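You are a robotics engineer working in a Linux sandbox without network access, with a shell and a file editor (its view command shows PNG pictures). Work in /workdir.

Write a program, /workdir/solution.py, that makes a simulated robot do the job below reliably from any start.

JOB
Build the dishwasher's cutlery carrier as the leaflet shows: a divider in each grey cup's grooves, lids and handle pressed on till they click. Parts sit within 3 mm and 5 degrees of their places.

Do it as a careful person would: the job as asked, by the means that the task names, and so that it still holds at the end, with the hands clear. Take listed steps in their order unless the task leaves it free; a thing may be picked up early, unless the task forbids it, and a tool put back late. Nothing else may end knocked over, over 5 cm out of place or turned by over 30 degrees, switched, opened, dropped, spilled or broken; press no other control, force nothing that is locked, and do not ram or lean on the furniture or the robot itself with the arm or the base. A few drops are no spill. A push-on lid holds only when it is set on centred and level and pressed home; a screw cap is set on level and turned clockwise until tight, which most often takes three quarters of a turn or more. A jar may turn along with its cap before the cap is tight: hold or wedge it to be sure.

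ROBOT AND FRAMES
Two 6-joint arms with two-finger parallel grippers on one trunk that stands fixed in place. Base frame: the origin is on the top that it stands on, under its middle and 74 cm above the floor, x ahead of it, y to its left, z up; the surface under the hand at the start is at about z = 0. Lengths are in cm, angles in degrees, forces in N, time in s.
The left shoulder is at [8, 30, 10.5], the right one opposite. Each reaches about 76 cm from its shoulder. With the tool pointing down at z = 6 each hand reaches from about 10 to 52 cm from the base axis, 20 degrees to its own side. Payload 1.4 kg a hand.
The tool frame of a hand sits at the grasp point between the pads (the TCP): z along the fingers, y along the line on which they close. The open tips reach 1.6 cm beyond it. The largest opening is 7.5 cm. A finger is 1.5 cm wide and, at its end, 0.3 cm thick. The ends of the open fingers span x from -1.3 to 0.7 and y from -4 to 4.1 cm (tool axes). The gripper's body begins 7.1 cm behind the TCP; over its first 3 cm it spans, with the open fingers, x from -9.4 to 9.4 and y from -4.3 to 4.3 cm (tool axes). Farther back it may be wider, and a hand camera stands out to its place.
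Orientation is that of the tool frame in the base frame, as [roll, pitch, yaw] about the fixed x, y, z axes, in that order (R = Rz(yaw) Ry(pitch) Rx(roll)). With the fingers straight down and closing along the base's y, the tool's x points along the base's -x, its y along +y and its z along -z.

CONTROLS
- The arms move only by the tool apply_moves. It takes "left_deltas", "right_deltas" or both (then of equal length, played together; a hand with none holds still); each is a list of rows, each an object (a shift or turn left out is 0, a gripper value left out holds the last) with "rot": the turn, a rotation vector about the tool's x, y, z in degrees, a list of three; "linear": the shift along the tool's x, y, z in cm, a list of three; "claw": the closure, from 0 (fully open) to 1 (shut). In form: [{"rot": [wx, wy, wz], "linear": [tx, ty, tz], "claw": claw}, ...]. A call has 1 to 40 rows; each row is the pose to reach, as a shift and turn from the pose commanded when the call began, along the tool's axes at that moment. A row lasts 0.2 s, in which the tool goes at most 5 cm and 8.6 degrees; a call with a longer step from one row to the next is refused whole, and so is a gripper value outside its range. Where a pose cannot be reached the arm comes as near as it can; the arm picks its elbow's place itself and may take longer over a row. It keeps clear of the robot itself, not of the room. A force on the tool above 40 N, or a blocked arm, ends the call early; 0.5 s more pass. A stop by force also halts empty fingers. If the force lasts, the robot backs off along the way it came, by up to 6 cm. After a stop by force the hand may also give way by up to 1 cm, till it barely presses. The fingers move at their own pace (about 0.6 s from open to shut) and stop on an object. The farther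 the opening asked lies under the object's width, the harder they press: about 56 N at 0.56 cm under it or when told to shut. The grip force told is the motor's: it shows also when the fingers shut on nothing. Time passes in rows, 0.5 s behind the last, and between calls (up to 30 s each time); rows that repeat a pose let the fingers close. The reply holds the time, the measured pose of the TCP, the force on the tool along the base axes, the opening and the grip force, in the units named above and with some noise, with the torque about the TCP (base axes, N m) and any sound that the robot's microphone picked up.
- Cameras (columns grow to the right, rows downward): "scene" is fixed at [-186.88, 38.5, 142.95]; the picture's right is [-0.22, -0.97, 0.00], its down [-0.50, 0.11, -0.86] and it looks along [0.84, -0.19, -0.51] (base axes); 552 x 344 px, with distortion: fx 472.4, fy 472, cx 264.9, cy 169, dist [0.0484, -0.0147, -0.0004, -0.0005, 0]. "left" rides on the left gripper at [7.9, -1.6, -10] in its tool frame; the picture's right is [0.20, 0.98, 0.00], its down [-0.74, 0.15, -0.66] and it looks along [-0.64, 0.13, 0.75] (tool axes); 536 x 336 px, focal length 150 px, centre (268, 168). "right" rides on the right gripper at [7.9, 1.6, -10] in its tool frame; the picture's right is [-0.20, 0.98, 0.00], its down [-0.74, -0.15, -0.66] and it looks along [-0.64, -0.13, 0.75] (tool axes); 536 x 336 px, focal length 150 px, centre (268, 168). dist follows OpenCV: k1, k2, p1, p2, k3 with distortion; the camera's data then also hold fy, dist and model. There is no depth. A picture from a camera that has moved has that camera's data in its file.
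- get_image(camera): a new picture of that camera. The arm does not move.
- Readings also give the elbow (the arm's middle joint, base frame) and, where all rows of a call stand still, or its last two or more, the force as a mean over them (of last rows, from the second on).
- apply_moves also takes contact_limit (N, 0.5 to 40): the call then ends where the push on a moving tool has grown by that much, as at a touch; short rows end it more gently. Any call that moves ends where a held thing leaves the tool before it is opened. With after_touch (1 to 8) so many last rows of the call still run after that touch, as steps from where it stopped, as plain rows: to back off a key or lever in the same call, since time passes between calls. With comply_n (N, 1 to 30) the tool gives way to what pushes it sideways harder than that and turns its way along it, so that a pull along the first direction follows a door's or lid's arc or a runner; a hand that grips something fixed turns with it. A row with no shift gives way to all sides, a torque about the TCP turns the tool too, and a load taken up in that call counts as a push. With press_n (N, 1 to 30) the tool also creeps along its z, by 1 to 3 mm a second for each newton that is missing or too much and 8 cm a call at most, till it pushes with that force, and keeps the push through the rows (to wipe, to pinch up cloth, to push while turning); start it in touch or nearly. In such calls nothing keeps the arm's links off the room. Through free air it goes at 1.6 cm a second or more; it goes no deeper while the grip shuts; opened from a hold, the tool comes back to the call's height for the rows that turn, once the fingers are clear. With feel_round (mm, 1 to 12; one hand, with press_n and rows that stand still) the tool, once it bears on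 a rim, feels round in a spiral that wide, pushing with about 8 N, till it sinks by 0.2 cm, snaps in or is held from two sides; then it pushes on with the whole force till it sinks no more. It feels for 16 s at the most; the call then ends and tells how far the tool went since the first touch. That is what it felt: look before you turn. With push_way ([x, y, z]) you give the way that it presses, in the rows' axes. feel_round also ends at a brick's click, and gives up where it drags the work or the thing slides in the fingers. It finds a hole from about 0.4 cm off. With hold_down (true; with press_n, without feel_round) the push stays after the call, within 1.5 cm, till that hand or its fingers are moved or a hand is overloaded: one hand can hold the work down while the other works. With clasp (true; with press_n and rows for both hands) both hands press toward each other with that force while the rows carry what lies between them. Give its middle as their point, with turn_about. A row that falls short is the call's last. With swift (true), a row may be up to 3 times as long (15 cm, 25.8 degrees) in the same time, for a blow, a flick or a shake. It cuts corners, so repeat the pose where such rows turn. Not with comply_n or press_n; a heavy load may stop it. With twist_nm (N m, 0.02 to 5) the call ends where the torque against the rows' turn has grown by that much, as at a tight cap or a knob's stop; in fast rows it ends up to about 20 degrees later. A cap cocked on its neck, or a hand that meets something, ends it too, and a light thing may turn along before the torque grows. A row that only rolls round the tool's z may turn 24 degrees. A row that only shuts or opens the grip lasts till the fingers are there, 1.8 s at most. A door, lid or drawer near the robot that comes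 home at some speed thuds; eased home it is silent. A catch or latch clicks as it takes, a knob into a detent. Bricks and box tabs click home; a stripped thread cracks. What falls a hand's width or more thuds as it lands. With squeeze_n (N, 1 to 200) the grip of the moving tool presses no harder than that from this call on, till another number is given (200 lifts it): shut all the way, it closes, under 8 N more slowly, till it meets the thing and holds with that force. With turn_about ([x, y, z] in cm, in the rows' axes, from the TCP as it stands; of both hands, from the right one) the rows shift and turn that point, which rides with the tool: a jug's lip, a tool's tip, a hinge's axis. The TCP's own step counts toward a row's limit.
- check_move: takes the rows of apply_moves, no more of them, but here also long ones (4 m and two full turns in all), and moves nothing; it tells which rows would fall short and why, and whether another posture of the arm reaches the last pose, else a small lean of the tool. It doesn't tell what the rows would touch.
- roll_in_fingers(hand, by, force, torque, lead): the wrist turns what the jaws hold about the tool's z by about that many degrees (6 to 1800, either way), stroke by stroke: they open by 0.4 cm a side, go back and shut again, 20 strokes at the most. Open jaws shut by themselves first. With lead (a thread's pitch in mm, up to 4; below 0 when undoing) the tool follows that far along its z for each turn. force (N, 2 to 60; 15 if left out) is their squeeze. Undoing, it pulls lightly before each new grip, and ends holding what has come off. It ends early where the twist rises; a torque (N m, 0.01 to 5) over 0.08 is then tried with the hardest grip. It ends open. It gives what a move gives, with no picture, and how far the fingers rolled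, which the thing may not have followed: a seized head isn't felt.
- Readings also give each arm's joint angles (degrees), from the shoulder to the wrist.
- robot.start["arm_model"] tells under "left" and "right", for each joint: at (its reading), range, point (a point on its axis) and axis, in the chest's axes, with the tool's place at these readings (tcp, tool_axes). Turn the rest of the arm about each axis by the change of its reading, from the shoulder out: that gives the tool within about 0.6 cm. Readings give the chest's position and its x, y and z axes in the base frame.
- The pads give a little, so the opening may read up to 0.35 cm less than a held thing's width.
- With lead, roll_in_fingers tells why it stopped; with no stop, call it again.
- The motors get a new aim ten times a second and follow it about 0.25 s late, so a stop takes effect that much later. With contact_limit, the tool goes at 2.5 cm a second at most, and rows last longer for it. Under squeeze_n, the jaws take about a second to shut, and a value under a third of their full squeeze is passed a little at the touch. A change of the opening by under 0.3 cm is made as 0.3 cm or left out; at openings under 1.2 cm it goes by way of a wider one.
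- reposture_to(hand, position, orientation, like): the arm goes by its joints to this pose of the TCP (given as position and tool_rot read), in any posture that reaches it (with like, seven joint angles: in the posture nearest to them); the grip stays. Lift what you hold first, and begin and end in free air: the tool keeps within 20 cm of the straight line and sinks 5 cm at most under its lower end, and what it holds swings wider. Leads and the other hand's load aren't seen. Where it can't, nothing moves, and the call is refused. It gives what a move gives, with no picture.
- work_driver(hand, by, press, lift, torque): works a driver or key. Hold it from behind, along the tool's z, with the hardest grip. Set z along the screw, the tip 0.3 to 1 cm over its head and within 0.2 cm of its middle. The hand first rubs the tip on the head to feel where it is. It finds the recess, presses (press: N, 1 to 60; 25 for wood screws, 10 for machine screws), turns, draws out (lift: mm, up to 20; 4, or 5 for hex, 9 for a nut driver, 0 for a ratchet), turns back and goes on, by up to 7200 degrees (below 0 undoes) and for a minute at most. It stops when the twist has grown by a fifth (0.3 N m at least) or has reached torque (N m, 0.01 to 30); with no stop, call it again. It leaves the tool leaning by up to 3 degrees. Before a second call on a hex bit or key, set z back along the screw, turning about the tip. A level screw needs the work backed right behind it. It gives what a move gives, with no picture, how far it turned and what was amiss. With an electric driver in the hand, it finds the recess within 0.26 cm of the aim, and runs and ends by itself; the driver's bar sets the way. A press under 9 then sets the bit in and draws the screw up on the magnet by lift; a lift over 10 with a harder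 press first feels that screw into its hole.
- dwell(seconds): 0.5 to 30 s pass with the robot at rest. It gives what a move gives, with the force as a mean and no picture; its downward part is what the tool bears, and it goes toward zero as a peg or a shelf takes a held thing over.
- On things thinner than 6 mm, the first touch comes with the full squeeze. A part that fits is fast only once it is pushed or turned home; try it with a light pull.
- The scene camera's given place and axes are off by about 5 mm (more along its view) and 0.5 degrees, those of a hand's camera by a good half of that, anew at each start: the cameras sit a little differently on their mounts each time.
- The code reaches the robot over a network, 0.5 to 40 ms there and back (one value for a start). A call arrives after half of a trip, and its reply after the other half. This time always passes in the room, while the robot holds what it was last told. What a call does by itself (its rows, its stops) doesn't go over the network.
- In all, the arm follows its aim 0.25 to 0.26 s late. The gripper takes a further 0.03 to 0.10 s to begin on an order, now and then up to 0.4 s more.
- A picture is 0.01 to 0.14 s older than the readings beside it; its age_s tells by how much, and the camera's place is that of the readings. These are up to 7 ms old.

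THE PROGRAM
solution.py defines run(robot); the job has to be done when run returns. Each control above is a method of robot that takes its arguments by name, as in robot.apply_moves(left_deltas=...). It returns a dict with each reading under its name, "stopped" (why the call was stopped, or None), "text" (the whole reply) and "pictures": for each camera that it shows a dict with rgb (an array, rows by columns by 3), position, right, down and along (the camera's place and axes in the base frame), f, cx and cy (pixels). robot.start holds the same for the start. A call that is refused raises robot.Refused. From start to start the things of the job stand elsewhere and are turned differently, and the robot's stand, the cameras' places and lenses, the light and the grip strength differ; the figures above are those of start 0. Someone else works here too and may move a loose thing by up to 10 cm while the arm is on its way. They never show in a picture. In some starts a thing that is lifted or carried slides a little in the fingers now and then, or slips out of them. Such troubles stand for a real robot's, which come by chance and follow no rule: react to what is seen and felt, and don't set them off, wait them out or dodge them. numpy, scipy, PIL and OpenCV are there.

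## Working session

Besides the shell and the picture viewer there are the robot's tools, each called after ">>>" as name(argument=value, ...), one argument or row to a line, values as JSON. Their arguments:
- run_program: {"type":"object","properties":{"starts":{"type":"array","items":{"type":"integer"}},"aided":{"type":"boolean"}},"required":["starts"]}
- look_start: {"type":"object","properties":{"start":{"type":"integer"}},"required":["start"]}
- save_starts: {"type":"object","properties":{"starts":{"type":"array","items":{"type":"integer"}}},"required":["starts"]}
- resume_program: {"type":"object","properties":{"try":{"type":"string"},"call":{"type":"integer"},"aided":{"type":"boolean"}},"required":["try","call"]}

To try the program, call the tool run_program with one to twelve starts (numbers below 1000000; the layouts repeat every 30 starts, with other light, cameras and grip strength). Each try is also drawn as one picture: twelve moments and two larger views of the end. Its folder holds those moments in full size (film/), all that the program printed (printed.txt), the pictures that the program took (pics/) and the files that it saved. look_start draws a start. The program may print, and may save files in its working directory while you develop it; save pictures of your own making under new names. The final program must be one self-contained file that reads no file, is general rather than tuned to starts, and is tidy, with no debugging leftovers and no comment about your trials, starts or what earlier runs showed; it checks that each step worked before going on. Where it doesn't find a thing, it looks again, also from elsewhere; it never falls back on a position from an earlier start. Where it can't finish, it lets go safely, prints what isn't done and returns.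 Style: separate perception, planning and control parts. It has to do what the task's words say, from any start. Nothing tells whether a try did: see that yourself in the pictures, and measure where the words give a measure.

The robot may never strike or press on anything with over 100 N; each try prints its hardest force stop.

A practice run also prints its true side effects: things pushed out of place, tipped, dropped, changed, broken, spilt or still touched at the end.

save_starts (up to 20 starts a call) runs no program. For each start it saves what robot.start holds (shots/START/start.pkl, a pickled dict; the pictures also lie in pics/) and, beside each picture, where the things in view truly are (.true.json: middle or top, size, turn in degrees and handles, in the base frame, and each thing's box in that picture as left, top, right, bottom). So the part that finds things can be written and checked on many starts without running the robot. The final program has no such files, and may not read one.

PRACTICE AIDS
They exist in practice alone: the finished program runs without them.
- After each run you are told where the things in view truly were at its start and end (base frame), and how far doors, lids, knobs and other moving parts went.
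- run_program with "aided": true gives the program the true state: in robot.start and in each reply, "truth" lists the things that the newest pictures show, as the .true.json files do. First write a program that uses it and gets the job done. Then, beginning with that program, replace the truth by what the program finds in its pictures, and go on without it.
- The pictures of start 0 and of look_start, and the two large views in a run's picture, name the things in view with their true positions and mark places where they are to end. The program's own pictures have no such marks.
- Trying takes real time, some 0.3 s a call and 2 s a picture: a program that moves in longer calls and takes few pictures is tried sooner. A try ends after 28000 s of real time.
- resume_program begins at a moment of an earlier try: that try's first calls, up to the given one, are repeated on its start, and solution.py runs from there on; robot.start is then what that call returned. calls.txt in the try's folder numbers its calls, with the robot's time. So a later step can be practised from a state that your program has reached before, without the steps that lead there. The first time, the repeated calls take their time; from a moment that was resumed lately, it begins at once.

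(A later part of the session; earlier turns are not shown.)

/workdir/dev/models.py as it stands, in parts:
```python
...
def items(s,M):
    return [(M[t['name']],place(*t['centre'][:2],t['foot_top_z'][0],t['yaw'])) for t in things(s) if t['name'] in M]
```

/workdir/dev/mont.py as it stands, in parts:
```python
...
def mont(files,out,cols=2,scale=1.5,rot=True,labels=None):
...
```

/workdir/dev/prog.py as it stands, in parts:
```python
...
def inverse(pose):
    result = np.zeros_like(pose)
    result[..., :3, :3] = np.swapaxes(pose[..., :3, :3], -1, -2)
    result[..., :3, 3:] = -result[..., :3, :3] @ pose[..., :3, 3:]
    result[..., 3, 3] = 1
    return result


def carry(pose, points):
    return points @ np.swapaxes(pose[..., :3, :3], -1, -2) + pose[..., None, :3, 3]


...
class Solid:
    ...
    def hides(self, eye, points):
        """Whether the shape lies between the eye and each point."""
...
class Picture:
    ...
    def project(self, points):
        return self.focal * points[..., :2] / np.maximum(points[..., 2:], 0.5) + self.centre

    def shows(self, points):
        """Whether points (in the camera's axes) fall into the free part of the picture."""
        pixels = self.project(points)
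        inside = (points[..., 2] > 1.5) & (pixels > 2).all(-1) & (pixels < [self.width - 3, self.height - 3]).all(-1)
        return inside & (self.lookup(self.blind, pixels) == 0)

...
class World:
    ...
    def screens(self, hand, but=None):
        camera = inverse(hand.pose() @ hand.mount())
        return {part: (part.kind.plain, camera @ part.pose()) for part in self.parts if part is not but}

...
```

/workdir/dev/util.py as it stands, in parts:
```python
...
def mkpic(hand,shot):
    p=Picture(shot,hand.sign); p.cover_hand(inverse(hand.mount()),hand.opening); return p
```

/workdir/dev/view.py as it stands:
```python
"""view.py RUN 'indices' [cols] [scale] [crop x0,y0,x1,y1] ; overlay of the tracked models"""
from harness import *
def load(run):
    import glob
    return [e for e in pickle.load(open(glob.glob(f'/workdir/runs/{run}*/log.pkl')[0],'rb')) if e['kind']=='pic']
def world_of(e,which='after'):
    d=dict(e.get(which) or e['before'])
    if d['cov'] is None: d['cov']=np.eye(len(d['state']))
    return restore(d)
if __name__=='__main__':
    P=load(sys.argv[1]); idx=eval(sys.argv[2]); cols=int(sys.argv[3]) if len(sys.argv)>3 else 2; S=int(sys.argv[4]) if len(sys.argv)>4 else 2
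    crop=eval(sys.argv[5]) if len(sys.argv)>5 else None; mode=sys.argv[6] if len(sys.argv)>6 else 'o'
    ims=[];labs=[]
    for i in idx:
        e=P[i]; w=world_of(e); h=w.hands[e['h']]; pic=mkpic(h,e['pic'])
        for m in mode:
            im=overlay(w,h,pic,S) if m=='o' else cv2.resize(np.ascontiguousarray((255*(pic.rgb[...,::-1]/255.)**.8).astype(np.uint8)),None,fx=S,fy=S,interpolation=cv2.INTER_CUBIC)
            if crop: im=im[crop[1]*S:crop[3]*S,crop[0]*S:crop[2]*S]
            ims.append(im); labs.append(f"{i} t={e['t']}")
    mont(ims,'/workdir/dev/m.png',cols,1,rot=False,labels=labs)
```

>>> run_program(
  starts=[2,5,11,23],
  aided=true,
)

```text
start 2: the program ran to its end; ended at 163 s after 121 calls; force stops 0; side effects: cb handle is still touched; picture: runs/010_start2/film.png
truly, at the start (base frame, cm): carrier frame middle [25.1, -11.6, 1.8], turned 88.0 degrees; cutlery cup middle [31.4, 11.9, 5.0], turned -85.0 degrees; divider middle [26.7, -33.1, 5.7], turned 1.0 degrees; cutlery cup middle [55.8, 16.7, 5.0], turned 177.0 degrees; divider middle [34.5, -32.9, 5.7], turned 1.0 degrees; cutlery cup middle [-0.5, 14.8, 5.0], turned 150.0 degrees; divider middle [42.3, -32.7, 5.7], turned 1.0 degrees; small-parts cup middle [33.0, 21.3, 5.0], turned -73.0 degrees; slotted lid middle [39.5, -24.0, 1.3], turned -94.0 degrees; slotted lid middle [41.6, -6.2, 1.3], turned -89.0 degrees; slotted lid middle [37.7, -14.6, 1.3], turned -80.0 degrees; mesh lid middle [40.1, 2.9, 1.3], turned -94.0 degrees; carrier handle middle [29.4, -44.6, 10.1], turned -2.0 degrees; hot handle middle [38.9, 34.0, 1.3], turned -70.0 degrees; divider stand middle [34.5, -32.9, 1.5], turned 1.0 degrees; bell cover middle [29.9, 35.0, 1.4],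 turned -90.0 degrees
truly, at the end (base frame, cm): carrier frame middle [25.0, -11.4, 1.8], turned 88.0 degrees; cutlery cup middle [25.0, -8.2, 5.4], turned -92.0 degrees; divider middle [26.7, -33.4, 5.7], turned 3.0 degrees; cutlery cup middle [55.8, 16.7, 5.0], turned 177.0 degrees; divider middle [34.5, -33.0, 5.7], turned 2.0 degrees; cutlery cup middle [-0.5, 14.8, 5.0], turned 150.0 degrees; divider middle [25.0, -8.2, 5.2], turned 88.0 degrees; small-parts cup middle [33.0, 21.3, 5.0], turned -73.0 degrees; slotted lid middle [39.5, -24.0, 1.3], turned -94.0 degrees; slotted lid middle [25.0, -8.2, 11.1], turned -92.0 degrees; slotted lid middle [37.7, -14.6, 1.3], turned -80.0 degrees; mesh lid middle [40.1, 2.9, 1.3], turned -94.0 degrees; carrier handle middle [24.6, -11.5, 12.5], turned 88.0 degrees; bonnet nut middle [22.4, 35.0, 0.8], turned -90.0 degrees; bell cover middle [29.9, 35.0, 1.4], turned -90.0 degrees; bonnet nut middle [22.4, 43.5, 0.8], turned -90.0 degrees
Traceback (most recent call last):
  File "/workdir/dev/harness.py", line 83, in guarded
    try: f(tap)
         ~^^^^^
  File "solution.py", line 14, in main
    while not s.part: b.fill(s)
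                      ~~~~~~^^^
  File "/workdir/dev/prog.py", line 1255, in fill
    self.insert(arm, step.part, step.place.entry)
    ~~~~~~~~~~~^^^^^^^^^^^^^^^^^^^^^^^^^^^^^^^^^^
  File "/workdir/dev/prog.py", line 1228, in insert
    raise Setback("blocked")
prog.Setback: blocked

calls 121 sim 163.4 real 305 cpu 10

start 5: the program ran to its end; ended at 164 s after 120 calls; force stops 0; side effects: cb handle is still touched; picture: runs/010_start5/film.png
truly, at the start (base frame, cm): carrier frame middle [20.6, -10.0, 1.8], turned -94.0 degrees; cutlery cup middle [9.9, 11.0, 5.0], turned 83.0 degrees; divider middle [26.6, -33.5, 5.7], turned 0.0 degrees; cutlery cup middle [39.7, 24.3, 5.0], turned -107.0 degrees; divider middle [34.4, -33.5, 5.7], turned 0.0 degrees; cutlery cup middle [23.9, 23.8, 5.0], turned 171.0 degrees; divider middle [42.2, -33.7, 5.7], turned 0.0 degrees; small-parts cup middle [42.2, 12.4, 5.0], turned 66.0 degrees; slotted lid middle [41.3, -24.2, 1.3], turned -75.0 degrees; slotted lid middle [39.4, -5.9, 1.3], turned -102.0 degrees; slotted lid middle [36.8, -15.1, 1.3], turned -80.0 degrees; mesh lid middle [44.9, 2.8, 1.3], turned -90.0 degrees; carrier handle middle [33.3, -44.5, 10.1], turned -9.0 degrees; hot handle middle [38.9, 34.0, 1.3], turned -70.0 degrees; divider stand middle [34.4, -33.5, 1.5], turned 0.0 degrees; bell cover middle [29.9, 35.0, 1.4], turned -90.0 degrees
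truly, at the end (base frame, cm): carrier frame middle [21.0, -9.0, 1.8], turned -94.0 degrees; cutlery cup middle [21.2, -6.0, 5.4], turned 86.0 degrees; divider middle [26.6, -33.5, 5.7], turned 0.0 degrees; cutlery cup middle [39.7, 24.3, 5.0], turned -107.0 degrees; divider middle [34.4, -33.5, 5.7], turned 0.0 degrees; cutlery cup middle [23.9, 23.8, 5.0], turned 171.0 degrees; divider middle [21.2, -6.0, 5.2], turned 86.0 degrees; small-parts cup middle [42.2, 12.4, 5.0], turned 66.0 degrees; slotted lid middle [41.3, -24.2, 1.3], turned -75.0 degrees; slotted lid middle [21.2, -6.0, 11.1], turned -94.0 degrees; slotted lid middle [36.8, -15.1, 1.3], turned -80.0 degrees; mesh lid middle [44.9, 2.8, 1.3], turned -90.0 degrees; carrier handle middle [20.9, -9.6, 11.6], turned 86.0 degrees; bonnet nut middle [22.4, 35.0, 0.8], turned -90.0 degrees; bell cover middle [29.9, 35.0, 1.4], turned -90.0 degrees; bonnet nut middle [22.4, 43.5, 0.8], turned -90.0 degrees
Traceback (most recent call last):
  File "/workdir/dev/harness.py", line 83, in guarded
    try: f(tap)
         ~^^^^^
  File "solution.py", line 14, in main
    while not s.part: b.fill(s)
                      ~~~~~~^^^
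  File "/workdir/dev/prog.py", line 1255, in fill
    self.insert(arm, step.part, step.place.entry)
    ~~~~~~~~~~~^^^^^^^^^^^^^^^^^^^^^^^^^^^^^^^^^^
  File "/workdir/dev/prog.py", line 1228, in insert
    raise Setback("blocked")
prog.Setback: blocked

calls 120 sim 164.3 real 304 cpu 10

start 11: the program ran to its end; ended at 165 s after 123 calls; force stops 0; side effects: cb handle is still touched; picture: runs/010_start11/film.png
truly, at the start (base frame, cm): carrier frame middle [22.5, -9.7, 1.8], turned -98.0 degrees; cutlery cup middle [12.5, 13.7, 5.0], turned -3.0 degrees; divider middle [26.6, -33.5, 5.7], turned 0.0 degrees; cutlery cup middle [56.5, 17.6, 5.0], turned 95.0 degrees; divider middle [34.4, -33.5, 5.7], turned 0.0 degrees; cutlery cup middle [26.5, 20.8, 5.0], turned -7.0 degrees; divider middle [42.2, -33.3, 5.7], turned 0.0 degrees; small-parts cup middle [36.2, 12.2, 5.0], turned -94.0 degrees; slotted lid middle [40.3, -24.8, 1.3], turned -105.0 degrees; slotted lid middle [36.6, -4.3, 1.3], turned -88.0 degrees; slotted lid middle [40.2, -15.3, 1.3], turned -90.0 degrees; mesh lid middle [36.6, 3.8, 1.3], turned 90.0 degrees; carrier handle middle [33.9, -41.6, 10.1], turned 0.0 degrees; hot handle middle [38.9, 34.0, 1.3], turned -70.0 degrees; divider stand middle [34.4, -33.5, 1.5], turned 0.0 degrees; bell cover middle [29.9, 35.0, 1.4], turned -90.0 degrees
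truly, at the end (base frame, cm): carrier frame middle [22.4, -9.8, 1.8], turned -98.0 degrees; cutlery cup middle [22.8, -6.8, 5.4], turned -98.0 degrees; divider middle [26.6, -33.5, 5.7], turned 0.0 degrees; cutlery cup middle [56.5, 17.6, 5.0], turned 95.0 degrees; divider middle [34.4, -33.5, 5.7], turned 0.0 degrees; cutlery cup middle [26.5, 20.8, 5.0], turned -7.0 degrees; divider middle [22.8, -6.8, 5.2], turned 82.0 degrees; small-parts cup middle [36.2, 12.2, 5.0], turned -94.0 degrees; slotted lid middle [40.3, -24.8, 1.3], turned -105.0 degrees; slotted lid middle [22.8, -6.8, 11.1], turned -98.0 degrees; slotted lid middle [40.2, -15.3, 1.3], turned -90.0 degrees; mesh lid middle [36.6, 3.8, 1.3], turned 90.0 degrees; carrier handle middle [21.7, -10.7, 12.5], turned 81.0 degrees; bonnet nut middle [22.4, 35.0, 0.8], turned -90.0 degrees; bonnet nut middle [22.4, 43.5, 0.8], turned -90.0 degrees; bell cover middle [29.9, 35.0, 1.4], turned -90.0 degrees
Traceback (most recent call last):
  File "/workdir/dev/harness.py", line 83, in guarded
    try: f(tap)
         ~^^^^^
  File "solution.py", line 14, in main
    while not s.part: b.fill(s)
                      ~~~~~~^^^
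  File "/workdir/dev/prog.py", line 1255, in fill
    self.insert(arm, step.part, step.place.entry)
    ~~~~~~~~~~~^^^^^^^^^^^^^^^^^^^^^^^^^^^^^^^^^^
  File "/workdir/dev/prog.py", line 1228, in insert
    raise Setback("blocked")
prog.Setback: blocked

calls 123 sim 164.6 real 308 cpu 9

start 23: the program ran to its end; ended at 179 s after 125 calls; force stops 0; side effects: cb handle is still touched; picture: runs/010_start23/film.png
truly, at the start (base frame, cm): carrier frame middle [21.7, -2.2, 1.8], turned -69.0 degrees; cutlery cup middle [15.6, 21.7, 5.0], turned -89.0 degrees; divider middle [21.5, -22.7, 5.7], turned -2.0 degrees; cutlery cup middle [48.7, 30.8, 5.0], turned 17.0 degrees; divider middle [29.3, -23.0, 5.7], turned -2.0 degrees; cutlery cup middle [22.9, 35.9, 5.0], turned -11.0 degrees; divider middle [37.1, -23.3, 5.7], turned -2.0 degrees; small-parts cup middle [38.0, 23.4, 5.0], turned -93.0 degrees; slotted lid middle [41.7, -14.3, 1.3], turned -93.0 degrees; slotted lid middle [38.1, 2.7, 1.3], turned -82.0 degrees; slotted lid middle [41.0, -5.8, 1.3], turned -98.0 degrees; mesh lid middle [42.4, 13.3, 1.3], turned -91.0 degrees; carrier handle middle [35.6, -33.7, 10.1], turned 5.0 degrees; divider stand middle [29.3, -23.0, 1.5], turned -2.0 degrees; handle stand middle [35.6, -33.7, 1.7], turned 5.0 degrees; hot handle middle [38.9, 44.0, 1.3], turned -70.0 degrees
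truly, at the end (base frame, cm): carrier frame middle [21.9, -0.7, 1.8], turned -68.0 degrees; cutlery cup middle [15.6, 21.7, 5.0], turned -89.0 degrees; divider middle [21.5, -22.7, 5.7], turned -2.0 degrees; cutlery cup middle [20.7, 2.2, 5.4], turned -69.0 degrees; divider middle [29.3, -22.9, 5.7], turned -2.0 degrees; cutlery cup middle [22.9, 35.9, 5.0], turned -11.0 degrees; divider middle [20.7, 2.2, 5.2], turned 111.0 degrees; small-parts cup middle [38.0, 23.4, 5.0], turned -93.0 degrees; slotted lid middle [41.7, -14.3, 1.3], turned -93.0 degrees; slotted lid middle [20.7, 2.2, 11.1], turned -69.0 degrees; slotted lid middle [41.0, -5.8, 1.3], turned -98.0 degrees; mesh lid middle [42.4, 13.3, 1.3], turned -91.0 degrees; carrier handle middle [21.9, -1.2, 11.7], turned 111.0 degrees; bonnet nut middle [22.4, 45.0, 0.8], turned -90.0 degrees; bell cover middle [29.9, 45.0, 1.4], turned -90.0 degrees; hot handle middle [38.9, 44.0, 1.3], turned -70.0 degrees
Traceback (most recent call last):
  File "/workdir/dev/harness.py", line 83, in guarded
    try: f(tap)
         ~^^^^^
  File "solution.py", line 14, in main
    while not s.part: b.fill(s)
                      ~~~~~~^^^
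  File "/workdir/dev/prog.py", line 1255, in fill
    self.insert(arm, step.part, step.place.entry)
    ~~~~~~~~~~~^^^^^^^^^^^^^^^^^^^^^^^^^^^^^^^^^^
  File "/workdir/dev/prog.py", line 1228, in insert
    raise Setback("blocked")
prog.Setback: blocked

calls 125 sim 178.9 real 322 cpu 9
```

```bash
cd /workdir && for s in 2 5 11 23; do echo == $s; grep -E "press|click|heard" runs/010_start$s/trace.txt | cut -c1-230; done; echo; grep -v "^   #" runs/010_start5/trace.txt | tail -32 | cut -c1-260
```

```text
== 2
[120.0 #82] press 6 [0.02 0.02 0.06] [-0.8 -0.1  5.2] [-0.04  1.03  1.16  0.58 -0.03  0.  ]
[123.0 #85] press 12 [0.07 0.08 0.01] [ 1.  -0.1 12.3] [-0.19  2.13  2.23  1.32  0.08 -0.04]
[125.7 #88] press 17 [ 0.05  0.05 -0.02] [-0.2 -1.1 17. ] [-0.21  3.13  3.03  2.05  0.14  0.03]
   #90 t=127.4 r rows=5 {} [25.06 -8.28 12.53] F [-0.7  0.3 19.9] w 1.12 heard: snap
[128.5 #91] press 22 [ 0.01  0.04 -0.13] [ 0.4  0.5 19.7] [-0.07  3.78  4.04  2.55  0.41  0.14]
[131.3 #94] press 27 [-0.07  0.1  -0.4 ] [-0.5  1.  23.5] [-0.09  4.41  4.63  2.96  0.48  0.1 ]
[134.1 #97] press 32 [-0.07  0.13 -0.52] [-0.2  0.8 27.1] [-0.13  5.32  5.24  3.55  0.55  0.06]
== 5
[120.2 #81] press 6 [ 0.07 -0.02  0.06] [-0.8 -0.1  4. ] [ 0.02  1.11  0.88  0.85 -0.03 -0.12]
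[123.2 #84] press 12 [ 0.08 -0.03  0.09] [ 0.3 -0.4 10.5] [ 0.16  2.    2.15  1.44  0.16 -0.07]
[126.0 #87] press 17 [ 0.05 -0.03  0.05] [-0.4 -0.3 15.3] [ 0.23  2.88  2.94  2.16  0.39 -0.03]
[128.8 #90] press 22 [ 0.05 -0.1   0.03] [-0.1 -0.1 19.6] [ 0.08  3.81  3.75  2.84  0.46 -0.1 ]
   #92 t=130.4 r rows=5 {} [19.61 -6.41 12.47] F [ 0.5 -0.8 21.5] w 1.13 heard: snap
[131.5 #93] press 27 [ 0.06 -0.16 -0.35] [ 0.  -0.1 22.1] [-0.14  3.9   4.51  3.55  0.42 -0.19]
[134.3 #96] press 32 [ 0.17 -0.13 -0.4 ] [-1.   0.5 26.4] [ 0.17  4.83  5.09  3.67  0.58 -0.08]
== 11
[121.7 #84] press 6 [0.05 0.03 0.11] [ 0.9 -0.7  5. ] [ 0.07  0.94  1.22  0.68  0.07 -0.02]
[124.7 #87] press 12 [0.02 0.02 0.08] [ 1.   0.2 11.5] [ 0.06  2.19  2.21  1.67  0.06 -0.05]
[127.4 #90] press 17 [ 0.02 -0.04  0.07] [ 0.3 -0.2 15.3] [ 0.01  3.03  3.27  2.26  0.07 -0.07]
   #92 t=129.1 r rows=5 {} [23.13 -6.99 12.37] F [ 0.9 -0.9 19.7] w 1.12 heard: snap
[130.2 #93] press 22 [ 0.05 -0.02 -0.04] [ 0.7 -0.4 20.2] [0.11 3.84 4.08 2.93 0.19 0.06]
[133.0 #96] press 27 [ 0.21 -0.12 -0.39] [ 0.7  0.7 22.5] [0.05 4.41 4.63 3.45 0.25 0.1 ]
[135.8 #99] press 32 [ 0.2  -0.1  -0.39] [ 0.3  0.1 27.2] [0.02 5.39 5.4  3.94 0.19 0.07]
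== 23
[130.9 #84] press 6 [-0.   -0.04  0.15] [0.3 0.2 6.7] [0.13 1.29 1.16 0.91 0.19 0.14]
[133.9 #87] press 12 [-0.04 -0.09  0.11] [ 0.2 -0.4 11.6] [-0.01  2.65  2.21  2.05  0.02  0.1 ]
[136.9 #90] press 17 [-0.05 -0.04  0.09] [ 1.4  0.2 16.7] [0.1  3.84 3.   3.15 0.04 0.23]
   #92 t=138.7 l rows=6 {} [20.06  0.09 12.83] F [ 1.4 -0.5 20.5] w 1.12 heard: snap
[139.9 #93] press 22 [-0.13 -0.08 -0.06] [ 1.  -0.1 19.8] [ 0.02  4.7   3.91  4.   -0.04  0.16]
[142.8 #96] press 27 [-0.27 -0.07 -0.39] [-0.5  0.3 24.3] [ 0.05  5.27  4.67  4.57 -0.01  0.23]
[145.6 #99] press 32 [-0.31 -0.1  -0.5 ] [ 0.2 -0.3 27.8] [0.05 6.18 5.55 5.02 0.01 0.23]

  pic35 #91 t=128.8 r jump 0.09 0.18  slotted_lid1:0.77/356/0.71 e=[-0.03 -0.16 -0.15] 0.2 tilt 0.1/0 grey_cup0:0.77/354/0.25 e=[ 0.01 -0.14 -0.04] 0.2 tilt 0.2/0 others 0.75 0.00 0.79 0.79
[131.5 #93] press 27 [ 0.06 -0.16 -0.35] [ 0.  -0.1 22.1] [-0.14  3.9   4.51  3.55  0.42 -0.19]
  pic36 #94 t=131.5 r jump 0.09 0.22  slotted_lid1:0.78/320/0.52 e=[-0.12 -0.14 -0.41] 0.3 tilt 0.8/0 grey_cup0:0.41/372/0.61 BAD e=[ 0.   -0.14 -0.04] 0.2 tilt 0.2/0 others 0.21 0.00 0.71 0.67
[134.3 #96] press 32 [ 0.17 -0.13 -0.4 ] [-1.   0.5 26.4] [ 0.17  4.83  5.09  3.67  0.58 -0.08]
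  pic37 #97 t=134.3 r jump 0.10 0.23  slotted_lid1:0.79/320/0.52 e=[-0.07 -0.25 -0.46] 0.2 tilt 0.8/0 grey_cup0:0.43/381/0.64 BAD e=[ 0.   -0.14 -0.04] 0.2 tilt 0.2/0 others 0.38 0.00 0.69 0.71
  pic38 #99 t=137.9 r jump 0.01 0.02  slotted_lid1:0.81/355/0.71 e=[0.19 0.02 0.23] 0.1 tilt 0.7/0 grey_cup0:0.44/340/0.41 BAD e=[ 0.   -0.14 -0.04] 0.2 tilt 0.2/0 others 0.41 0.00 0.60 0.43
  pic39 #102 t=140.9 r jump 0.29 0.66  slotted_lid1:0.82/347/0.99 e=[-0.   -0.13 -0.13] 0.0 tilt 0.1/0 others 0.78 0.82 0.00 0.78 0.80
[140.9 #102] handle right pitch 24 cost 2.54 [1 1]
  pic40 #104 t=145.4 r jump 0.05 0.29  handle0:0.76/207/0.68 SHIFTED e=[-0.35 -0.07 -0.04] -0.7 tilt 0.9/0 others 0.70 0.53 0.82 0.75 0.67
  pic41 #106 t=146.8 r jump 0.09 0.14  handle0:0.70/197/0.67 SHIFTED e=[-0.26  0.07 -0.05] -0.1 tilt 0.6/0 others 0.67 0.51 0.83 0.76 0.67
[150.4 #108] width 2.32
  pic42 #110 t=152.0 r jump 0.06 0.13  handle0:0.59/142/0.33 e=[-0.22  0.01 -0.2 ] 0.4 tilt 0.6/1 others 0.69 0.50 0.78 0.77 0.69
  pic43 #112 t=156.5 r jump 0.06 0.13  handle0:0.52/143/0.33 e=[-0.06 -0.02 -0.27] 0.5 tilt 1.2/1 frame0:0.74/183/0.11 e=[-0.06 -0.12 -0.02] -0.0 tilt 0.1/0 others 0.82 0.75 0.82 0.00
  pic44 #115 t=159.0 r jump 0.04 0.13  handle0:0.50/141/0.32 e=[-0.09 -0.08 -0.21] -0.0 tilt 1.3/1 frame0:0.73/211/0.10 e=[-0.06 -0.12 -0.02] -0.0 tilt 0.1/0 others 0.81 0.75 0.82 0.00
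  pic45 #118 t=162.4 r jump 0.08 0.22  handle0:0.49/137/0.31 e=[-0.07 -0.02 -0.24] -0.1 tilt 0.9/1 frame0:0.74/211/0.10 e=[-0.06 -0.12 -0.02] -0.0 tilt 0.1/0 others 0.81 0.75 0.00 0.80
[162.4 #118] entered? [-0.15  0.13  2.86]
  pic46 #120 t=164.3 r jump 0.02 0.07  handle0:0.49/138/0.31 e=[-0.04 -0.02 -0.2 ] -0.1 tilt 4.1/4 frame0:0.52/189/0.10 e=[-0.46 -1.22 -0.02] -0.0 tilt 0.1/0 others 0.28 0.33 0.00 0.82
[164.3 #120] left to go [-1.18  0.6   2.22]
Traceback (most recent call last):
  File "/workdir/dev/harness.py", line 83, in guarded
    try: f(tap)
         ~^^^^^
  File "solution.py", line 14, in main
    while not s.part: b.fill(s)
                      ~~~~~~^^^
  File "/workdir/dev/prog.py", line 1255, in fill
    self.insert(arm, step.part, step.place.entry)
    ~~~~~~~~~~~^^^^^^^^^^^^^^^^^^^^^^^^^^^^^^^^^^
  File "/workdir/dev/prog.py", line 1228, in insert
    raise Setback("blocked")
prog.Setback: blocked
```

View /workdir/runs/010_start5/film.png

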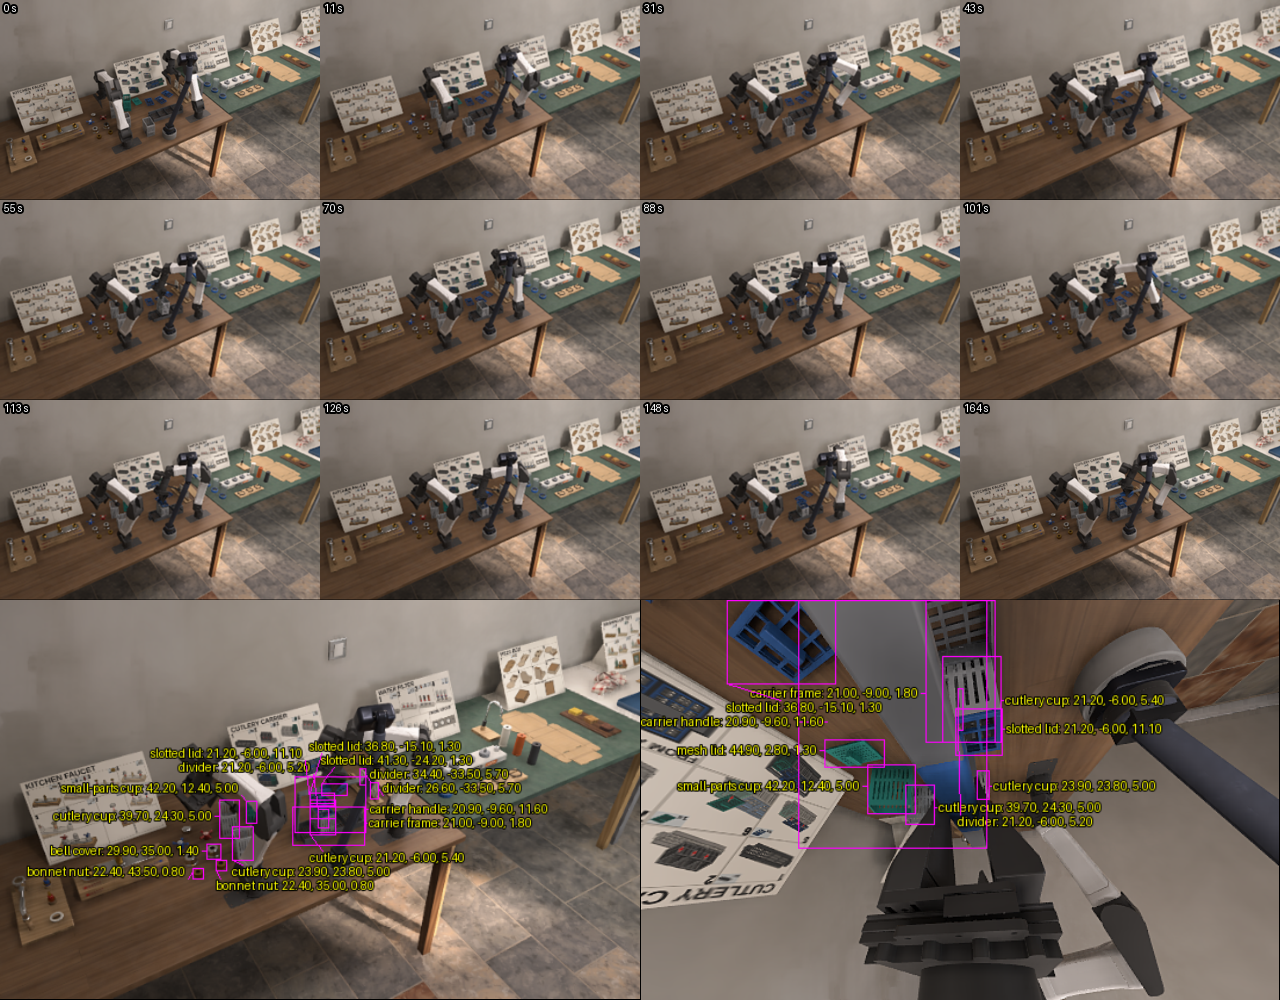

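```bash
cd /workdir/dev && python3 - <<'E'
from view import *
import glob
best=[]
for run in ['009_start0','009_start4','009_start14','009_start18','010_start2','010_start5','010_start11','010_start23']:
    P=load(run)
    for i,e in enumerate(P):
        w=world_of(e); h=w.hands[e['h']]; sc=w.screens(h); f=w.all(FRAME)[0]; T=sc[f][1]; pic=None
        for sx in (1,-1):
            p=carry(T,np.array([[sx*13.75,0,3.6]])); d=np.linalg.norm(p)
            if d>26: continue
            pic=pic or mkpic(h,e['pic'])
            if not pic.shows(p)[0]: continue
            if any(s.hides(inverse(Tq)[:3,3],carry(inverse(Tq),p))[0] for k,(s,Tq) in sc.items() if k is not f): continue
            uv=pic.project(p)[0]
            if min(uv[0],536-uv[0],uv[1])<25: continue
            best.append((p[0,2],run,i,uv,e))
best.sort(key=lambda b:b[0]); ims=[]; labs=[]; seen=set()
for d,run,i,uv,e in best:
    if (run,i//4) in seen: continue
    seen.add((run,i//4))
    im=e['pic']['rgb'][...,::-1]; u,v=np.int32(uv); c=im[v-25:v+25,u-25:u+25].astype(np.float32); c=255*np.clip(c/np.percentile(c,99),0,1)**.7
    ims.append(cv2.resize(c.astype(np.uint8),None,fx=6,fy=6,interpolation=cv2.INTER_CUBIC)); labs.append(f'{run[4:]} {i} {d:.0f}')
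    if len(ims)==12: break
mont(ims,'m.png',4,1,rot=False,labels=labs)
E
```

```text
(no output)
```

View /workdir/dev/m.png

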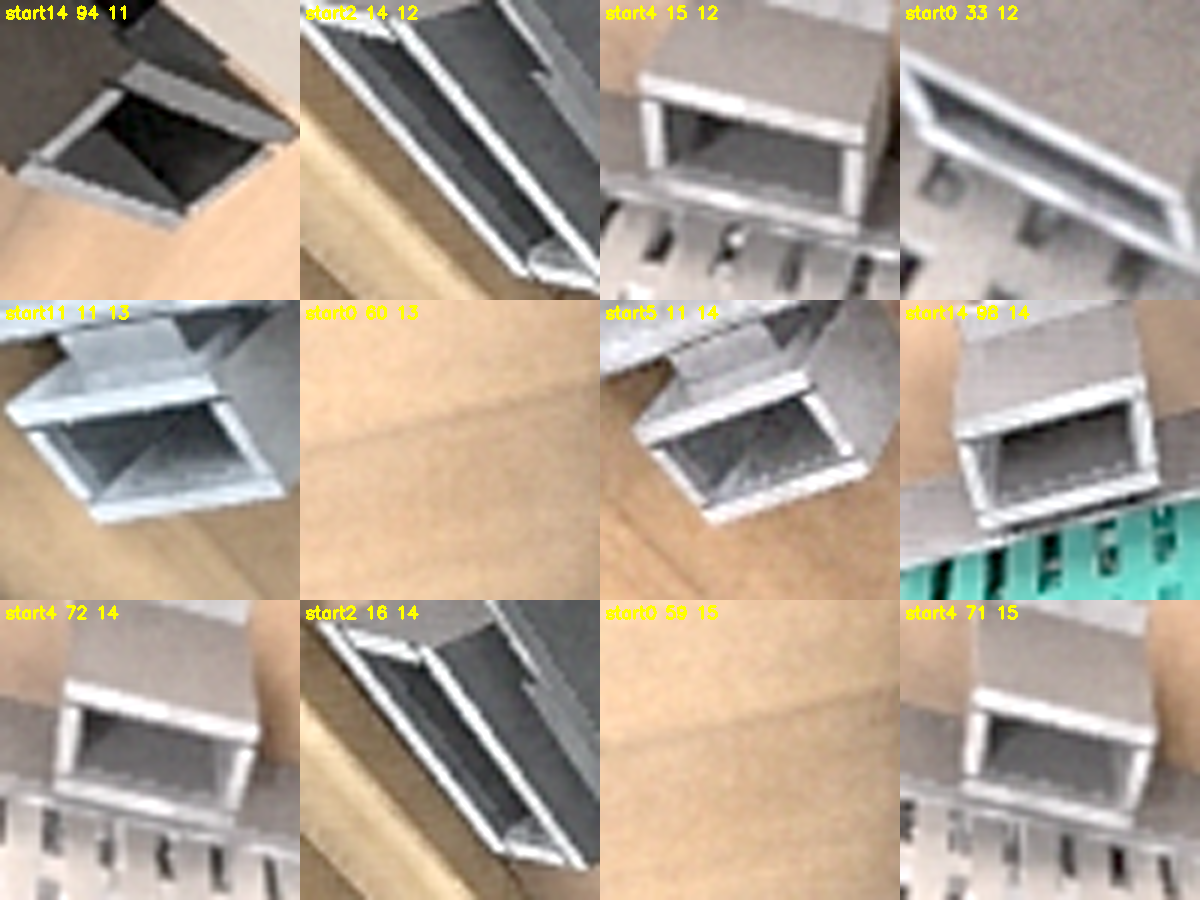

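```bash
cd /workdir/dev && python3 - <<'E'
from view import *
ims=[]
PRO=np.array([(0.2,-0.22),(0,0),(-0.7,-0.06),(-0.4,0.4)])
COL=np.uint8([(60,110,160),(200,200,200),(0,200,0),(255,60,0)])
for run,i in [('009_start0',2),('010_start2',6),('010_start11',7),('010_start23',5),('009_start14',3),('009_start18',6)]:
    e=load(run)[i]; rgb=e['pic']['rgb'].astype(np.float32)
    ref=rgb[308:332,250:286].reshape(-1,3).mean(0)
    L=np.log(cv2.GaussianBlur(rgb,(0,0),.7)+5)-np.log(ref+5); ch=np.dstack([L[...,0]-L[...,1],L[...,2]-L[...,1]])
    lab=np.linalg.norm(ch[:,:,None]-PRO,axis=3).argmin(2)
    ims+=[e['pic']['rgb'][...,::-1],COL[lab]]
mont(ims,'m.png',4,.85,rot=True,labels=['']*12)
E
```

```text
(no output)
```

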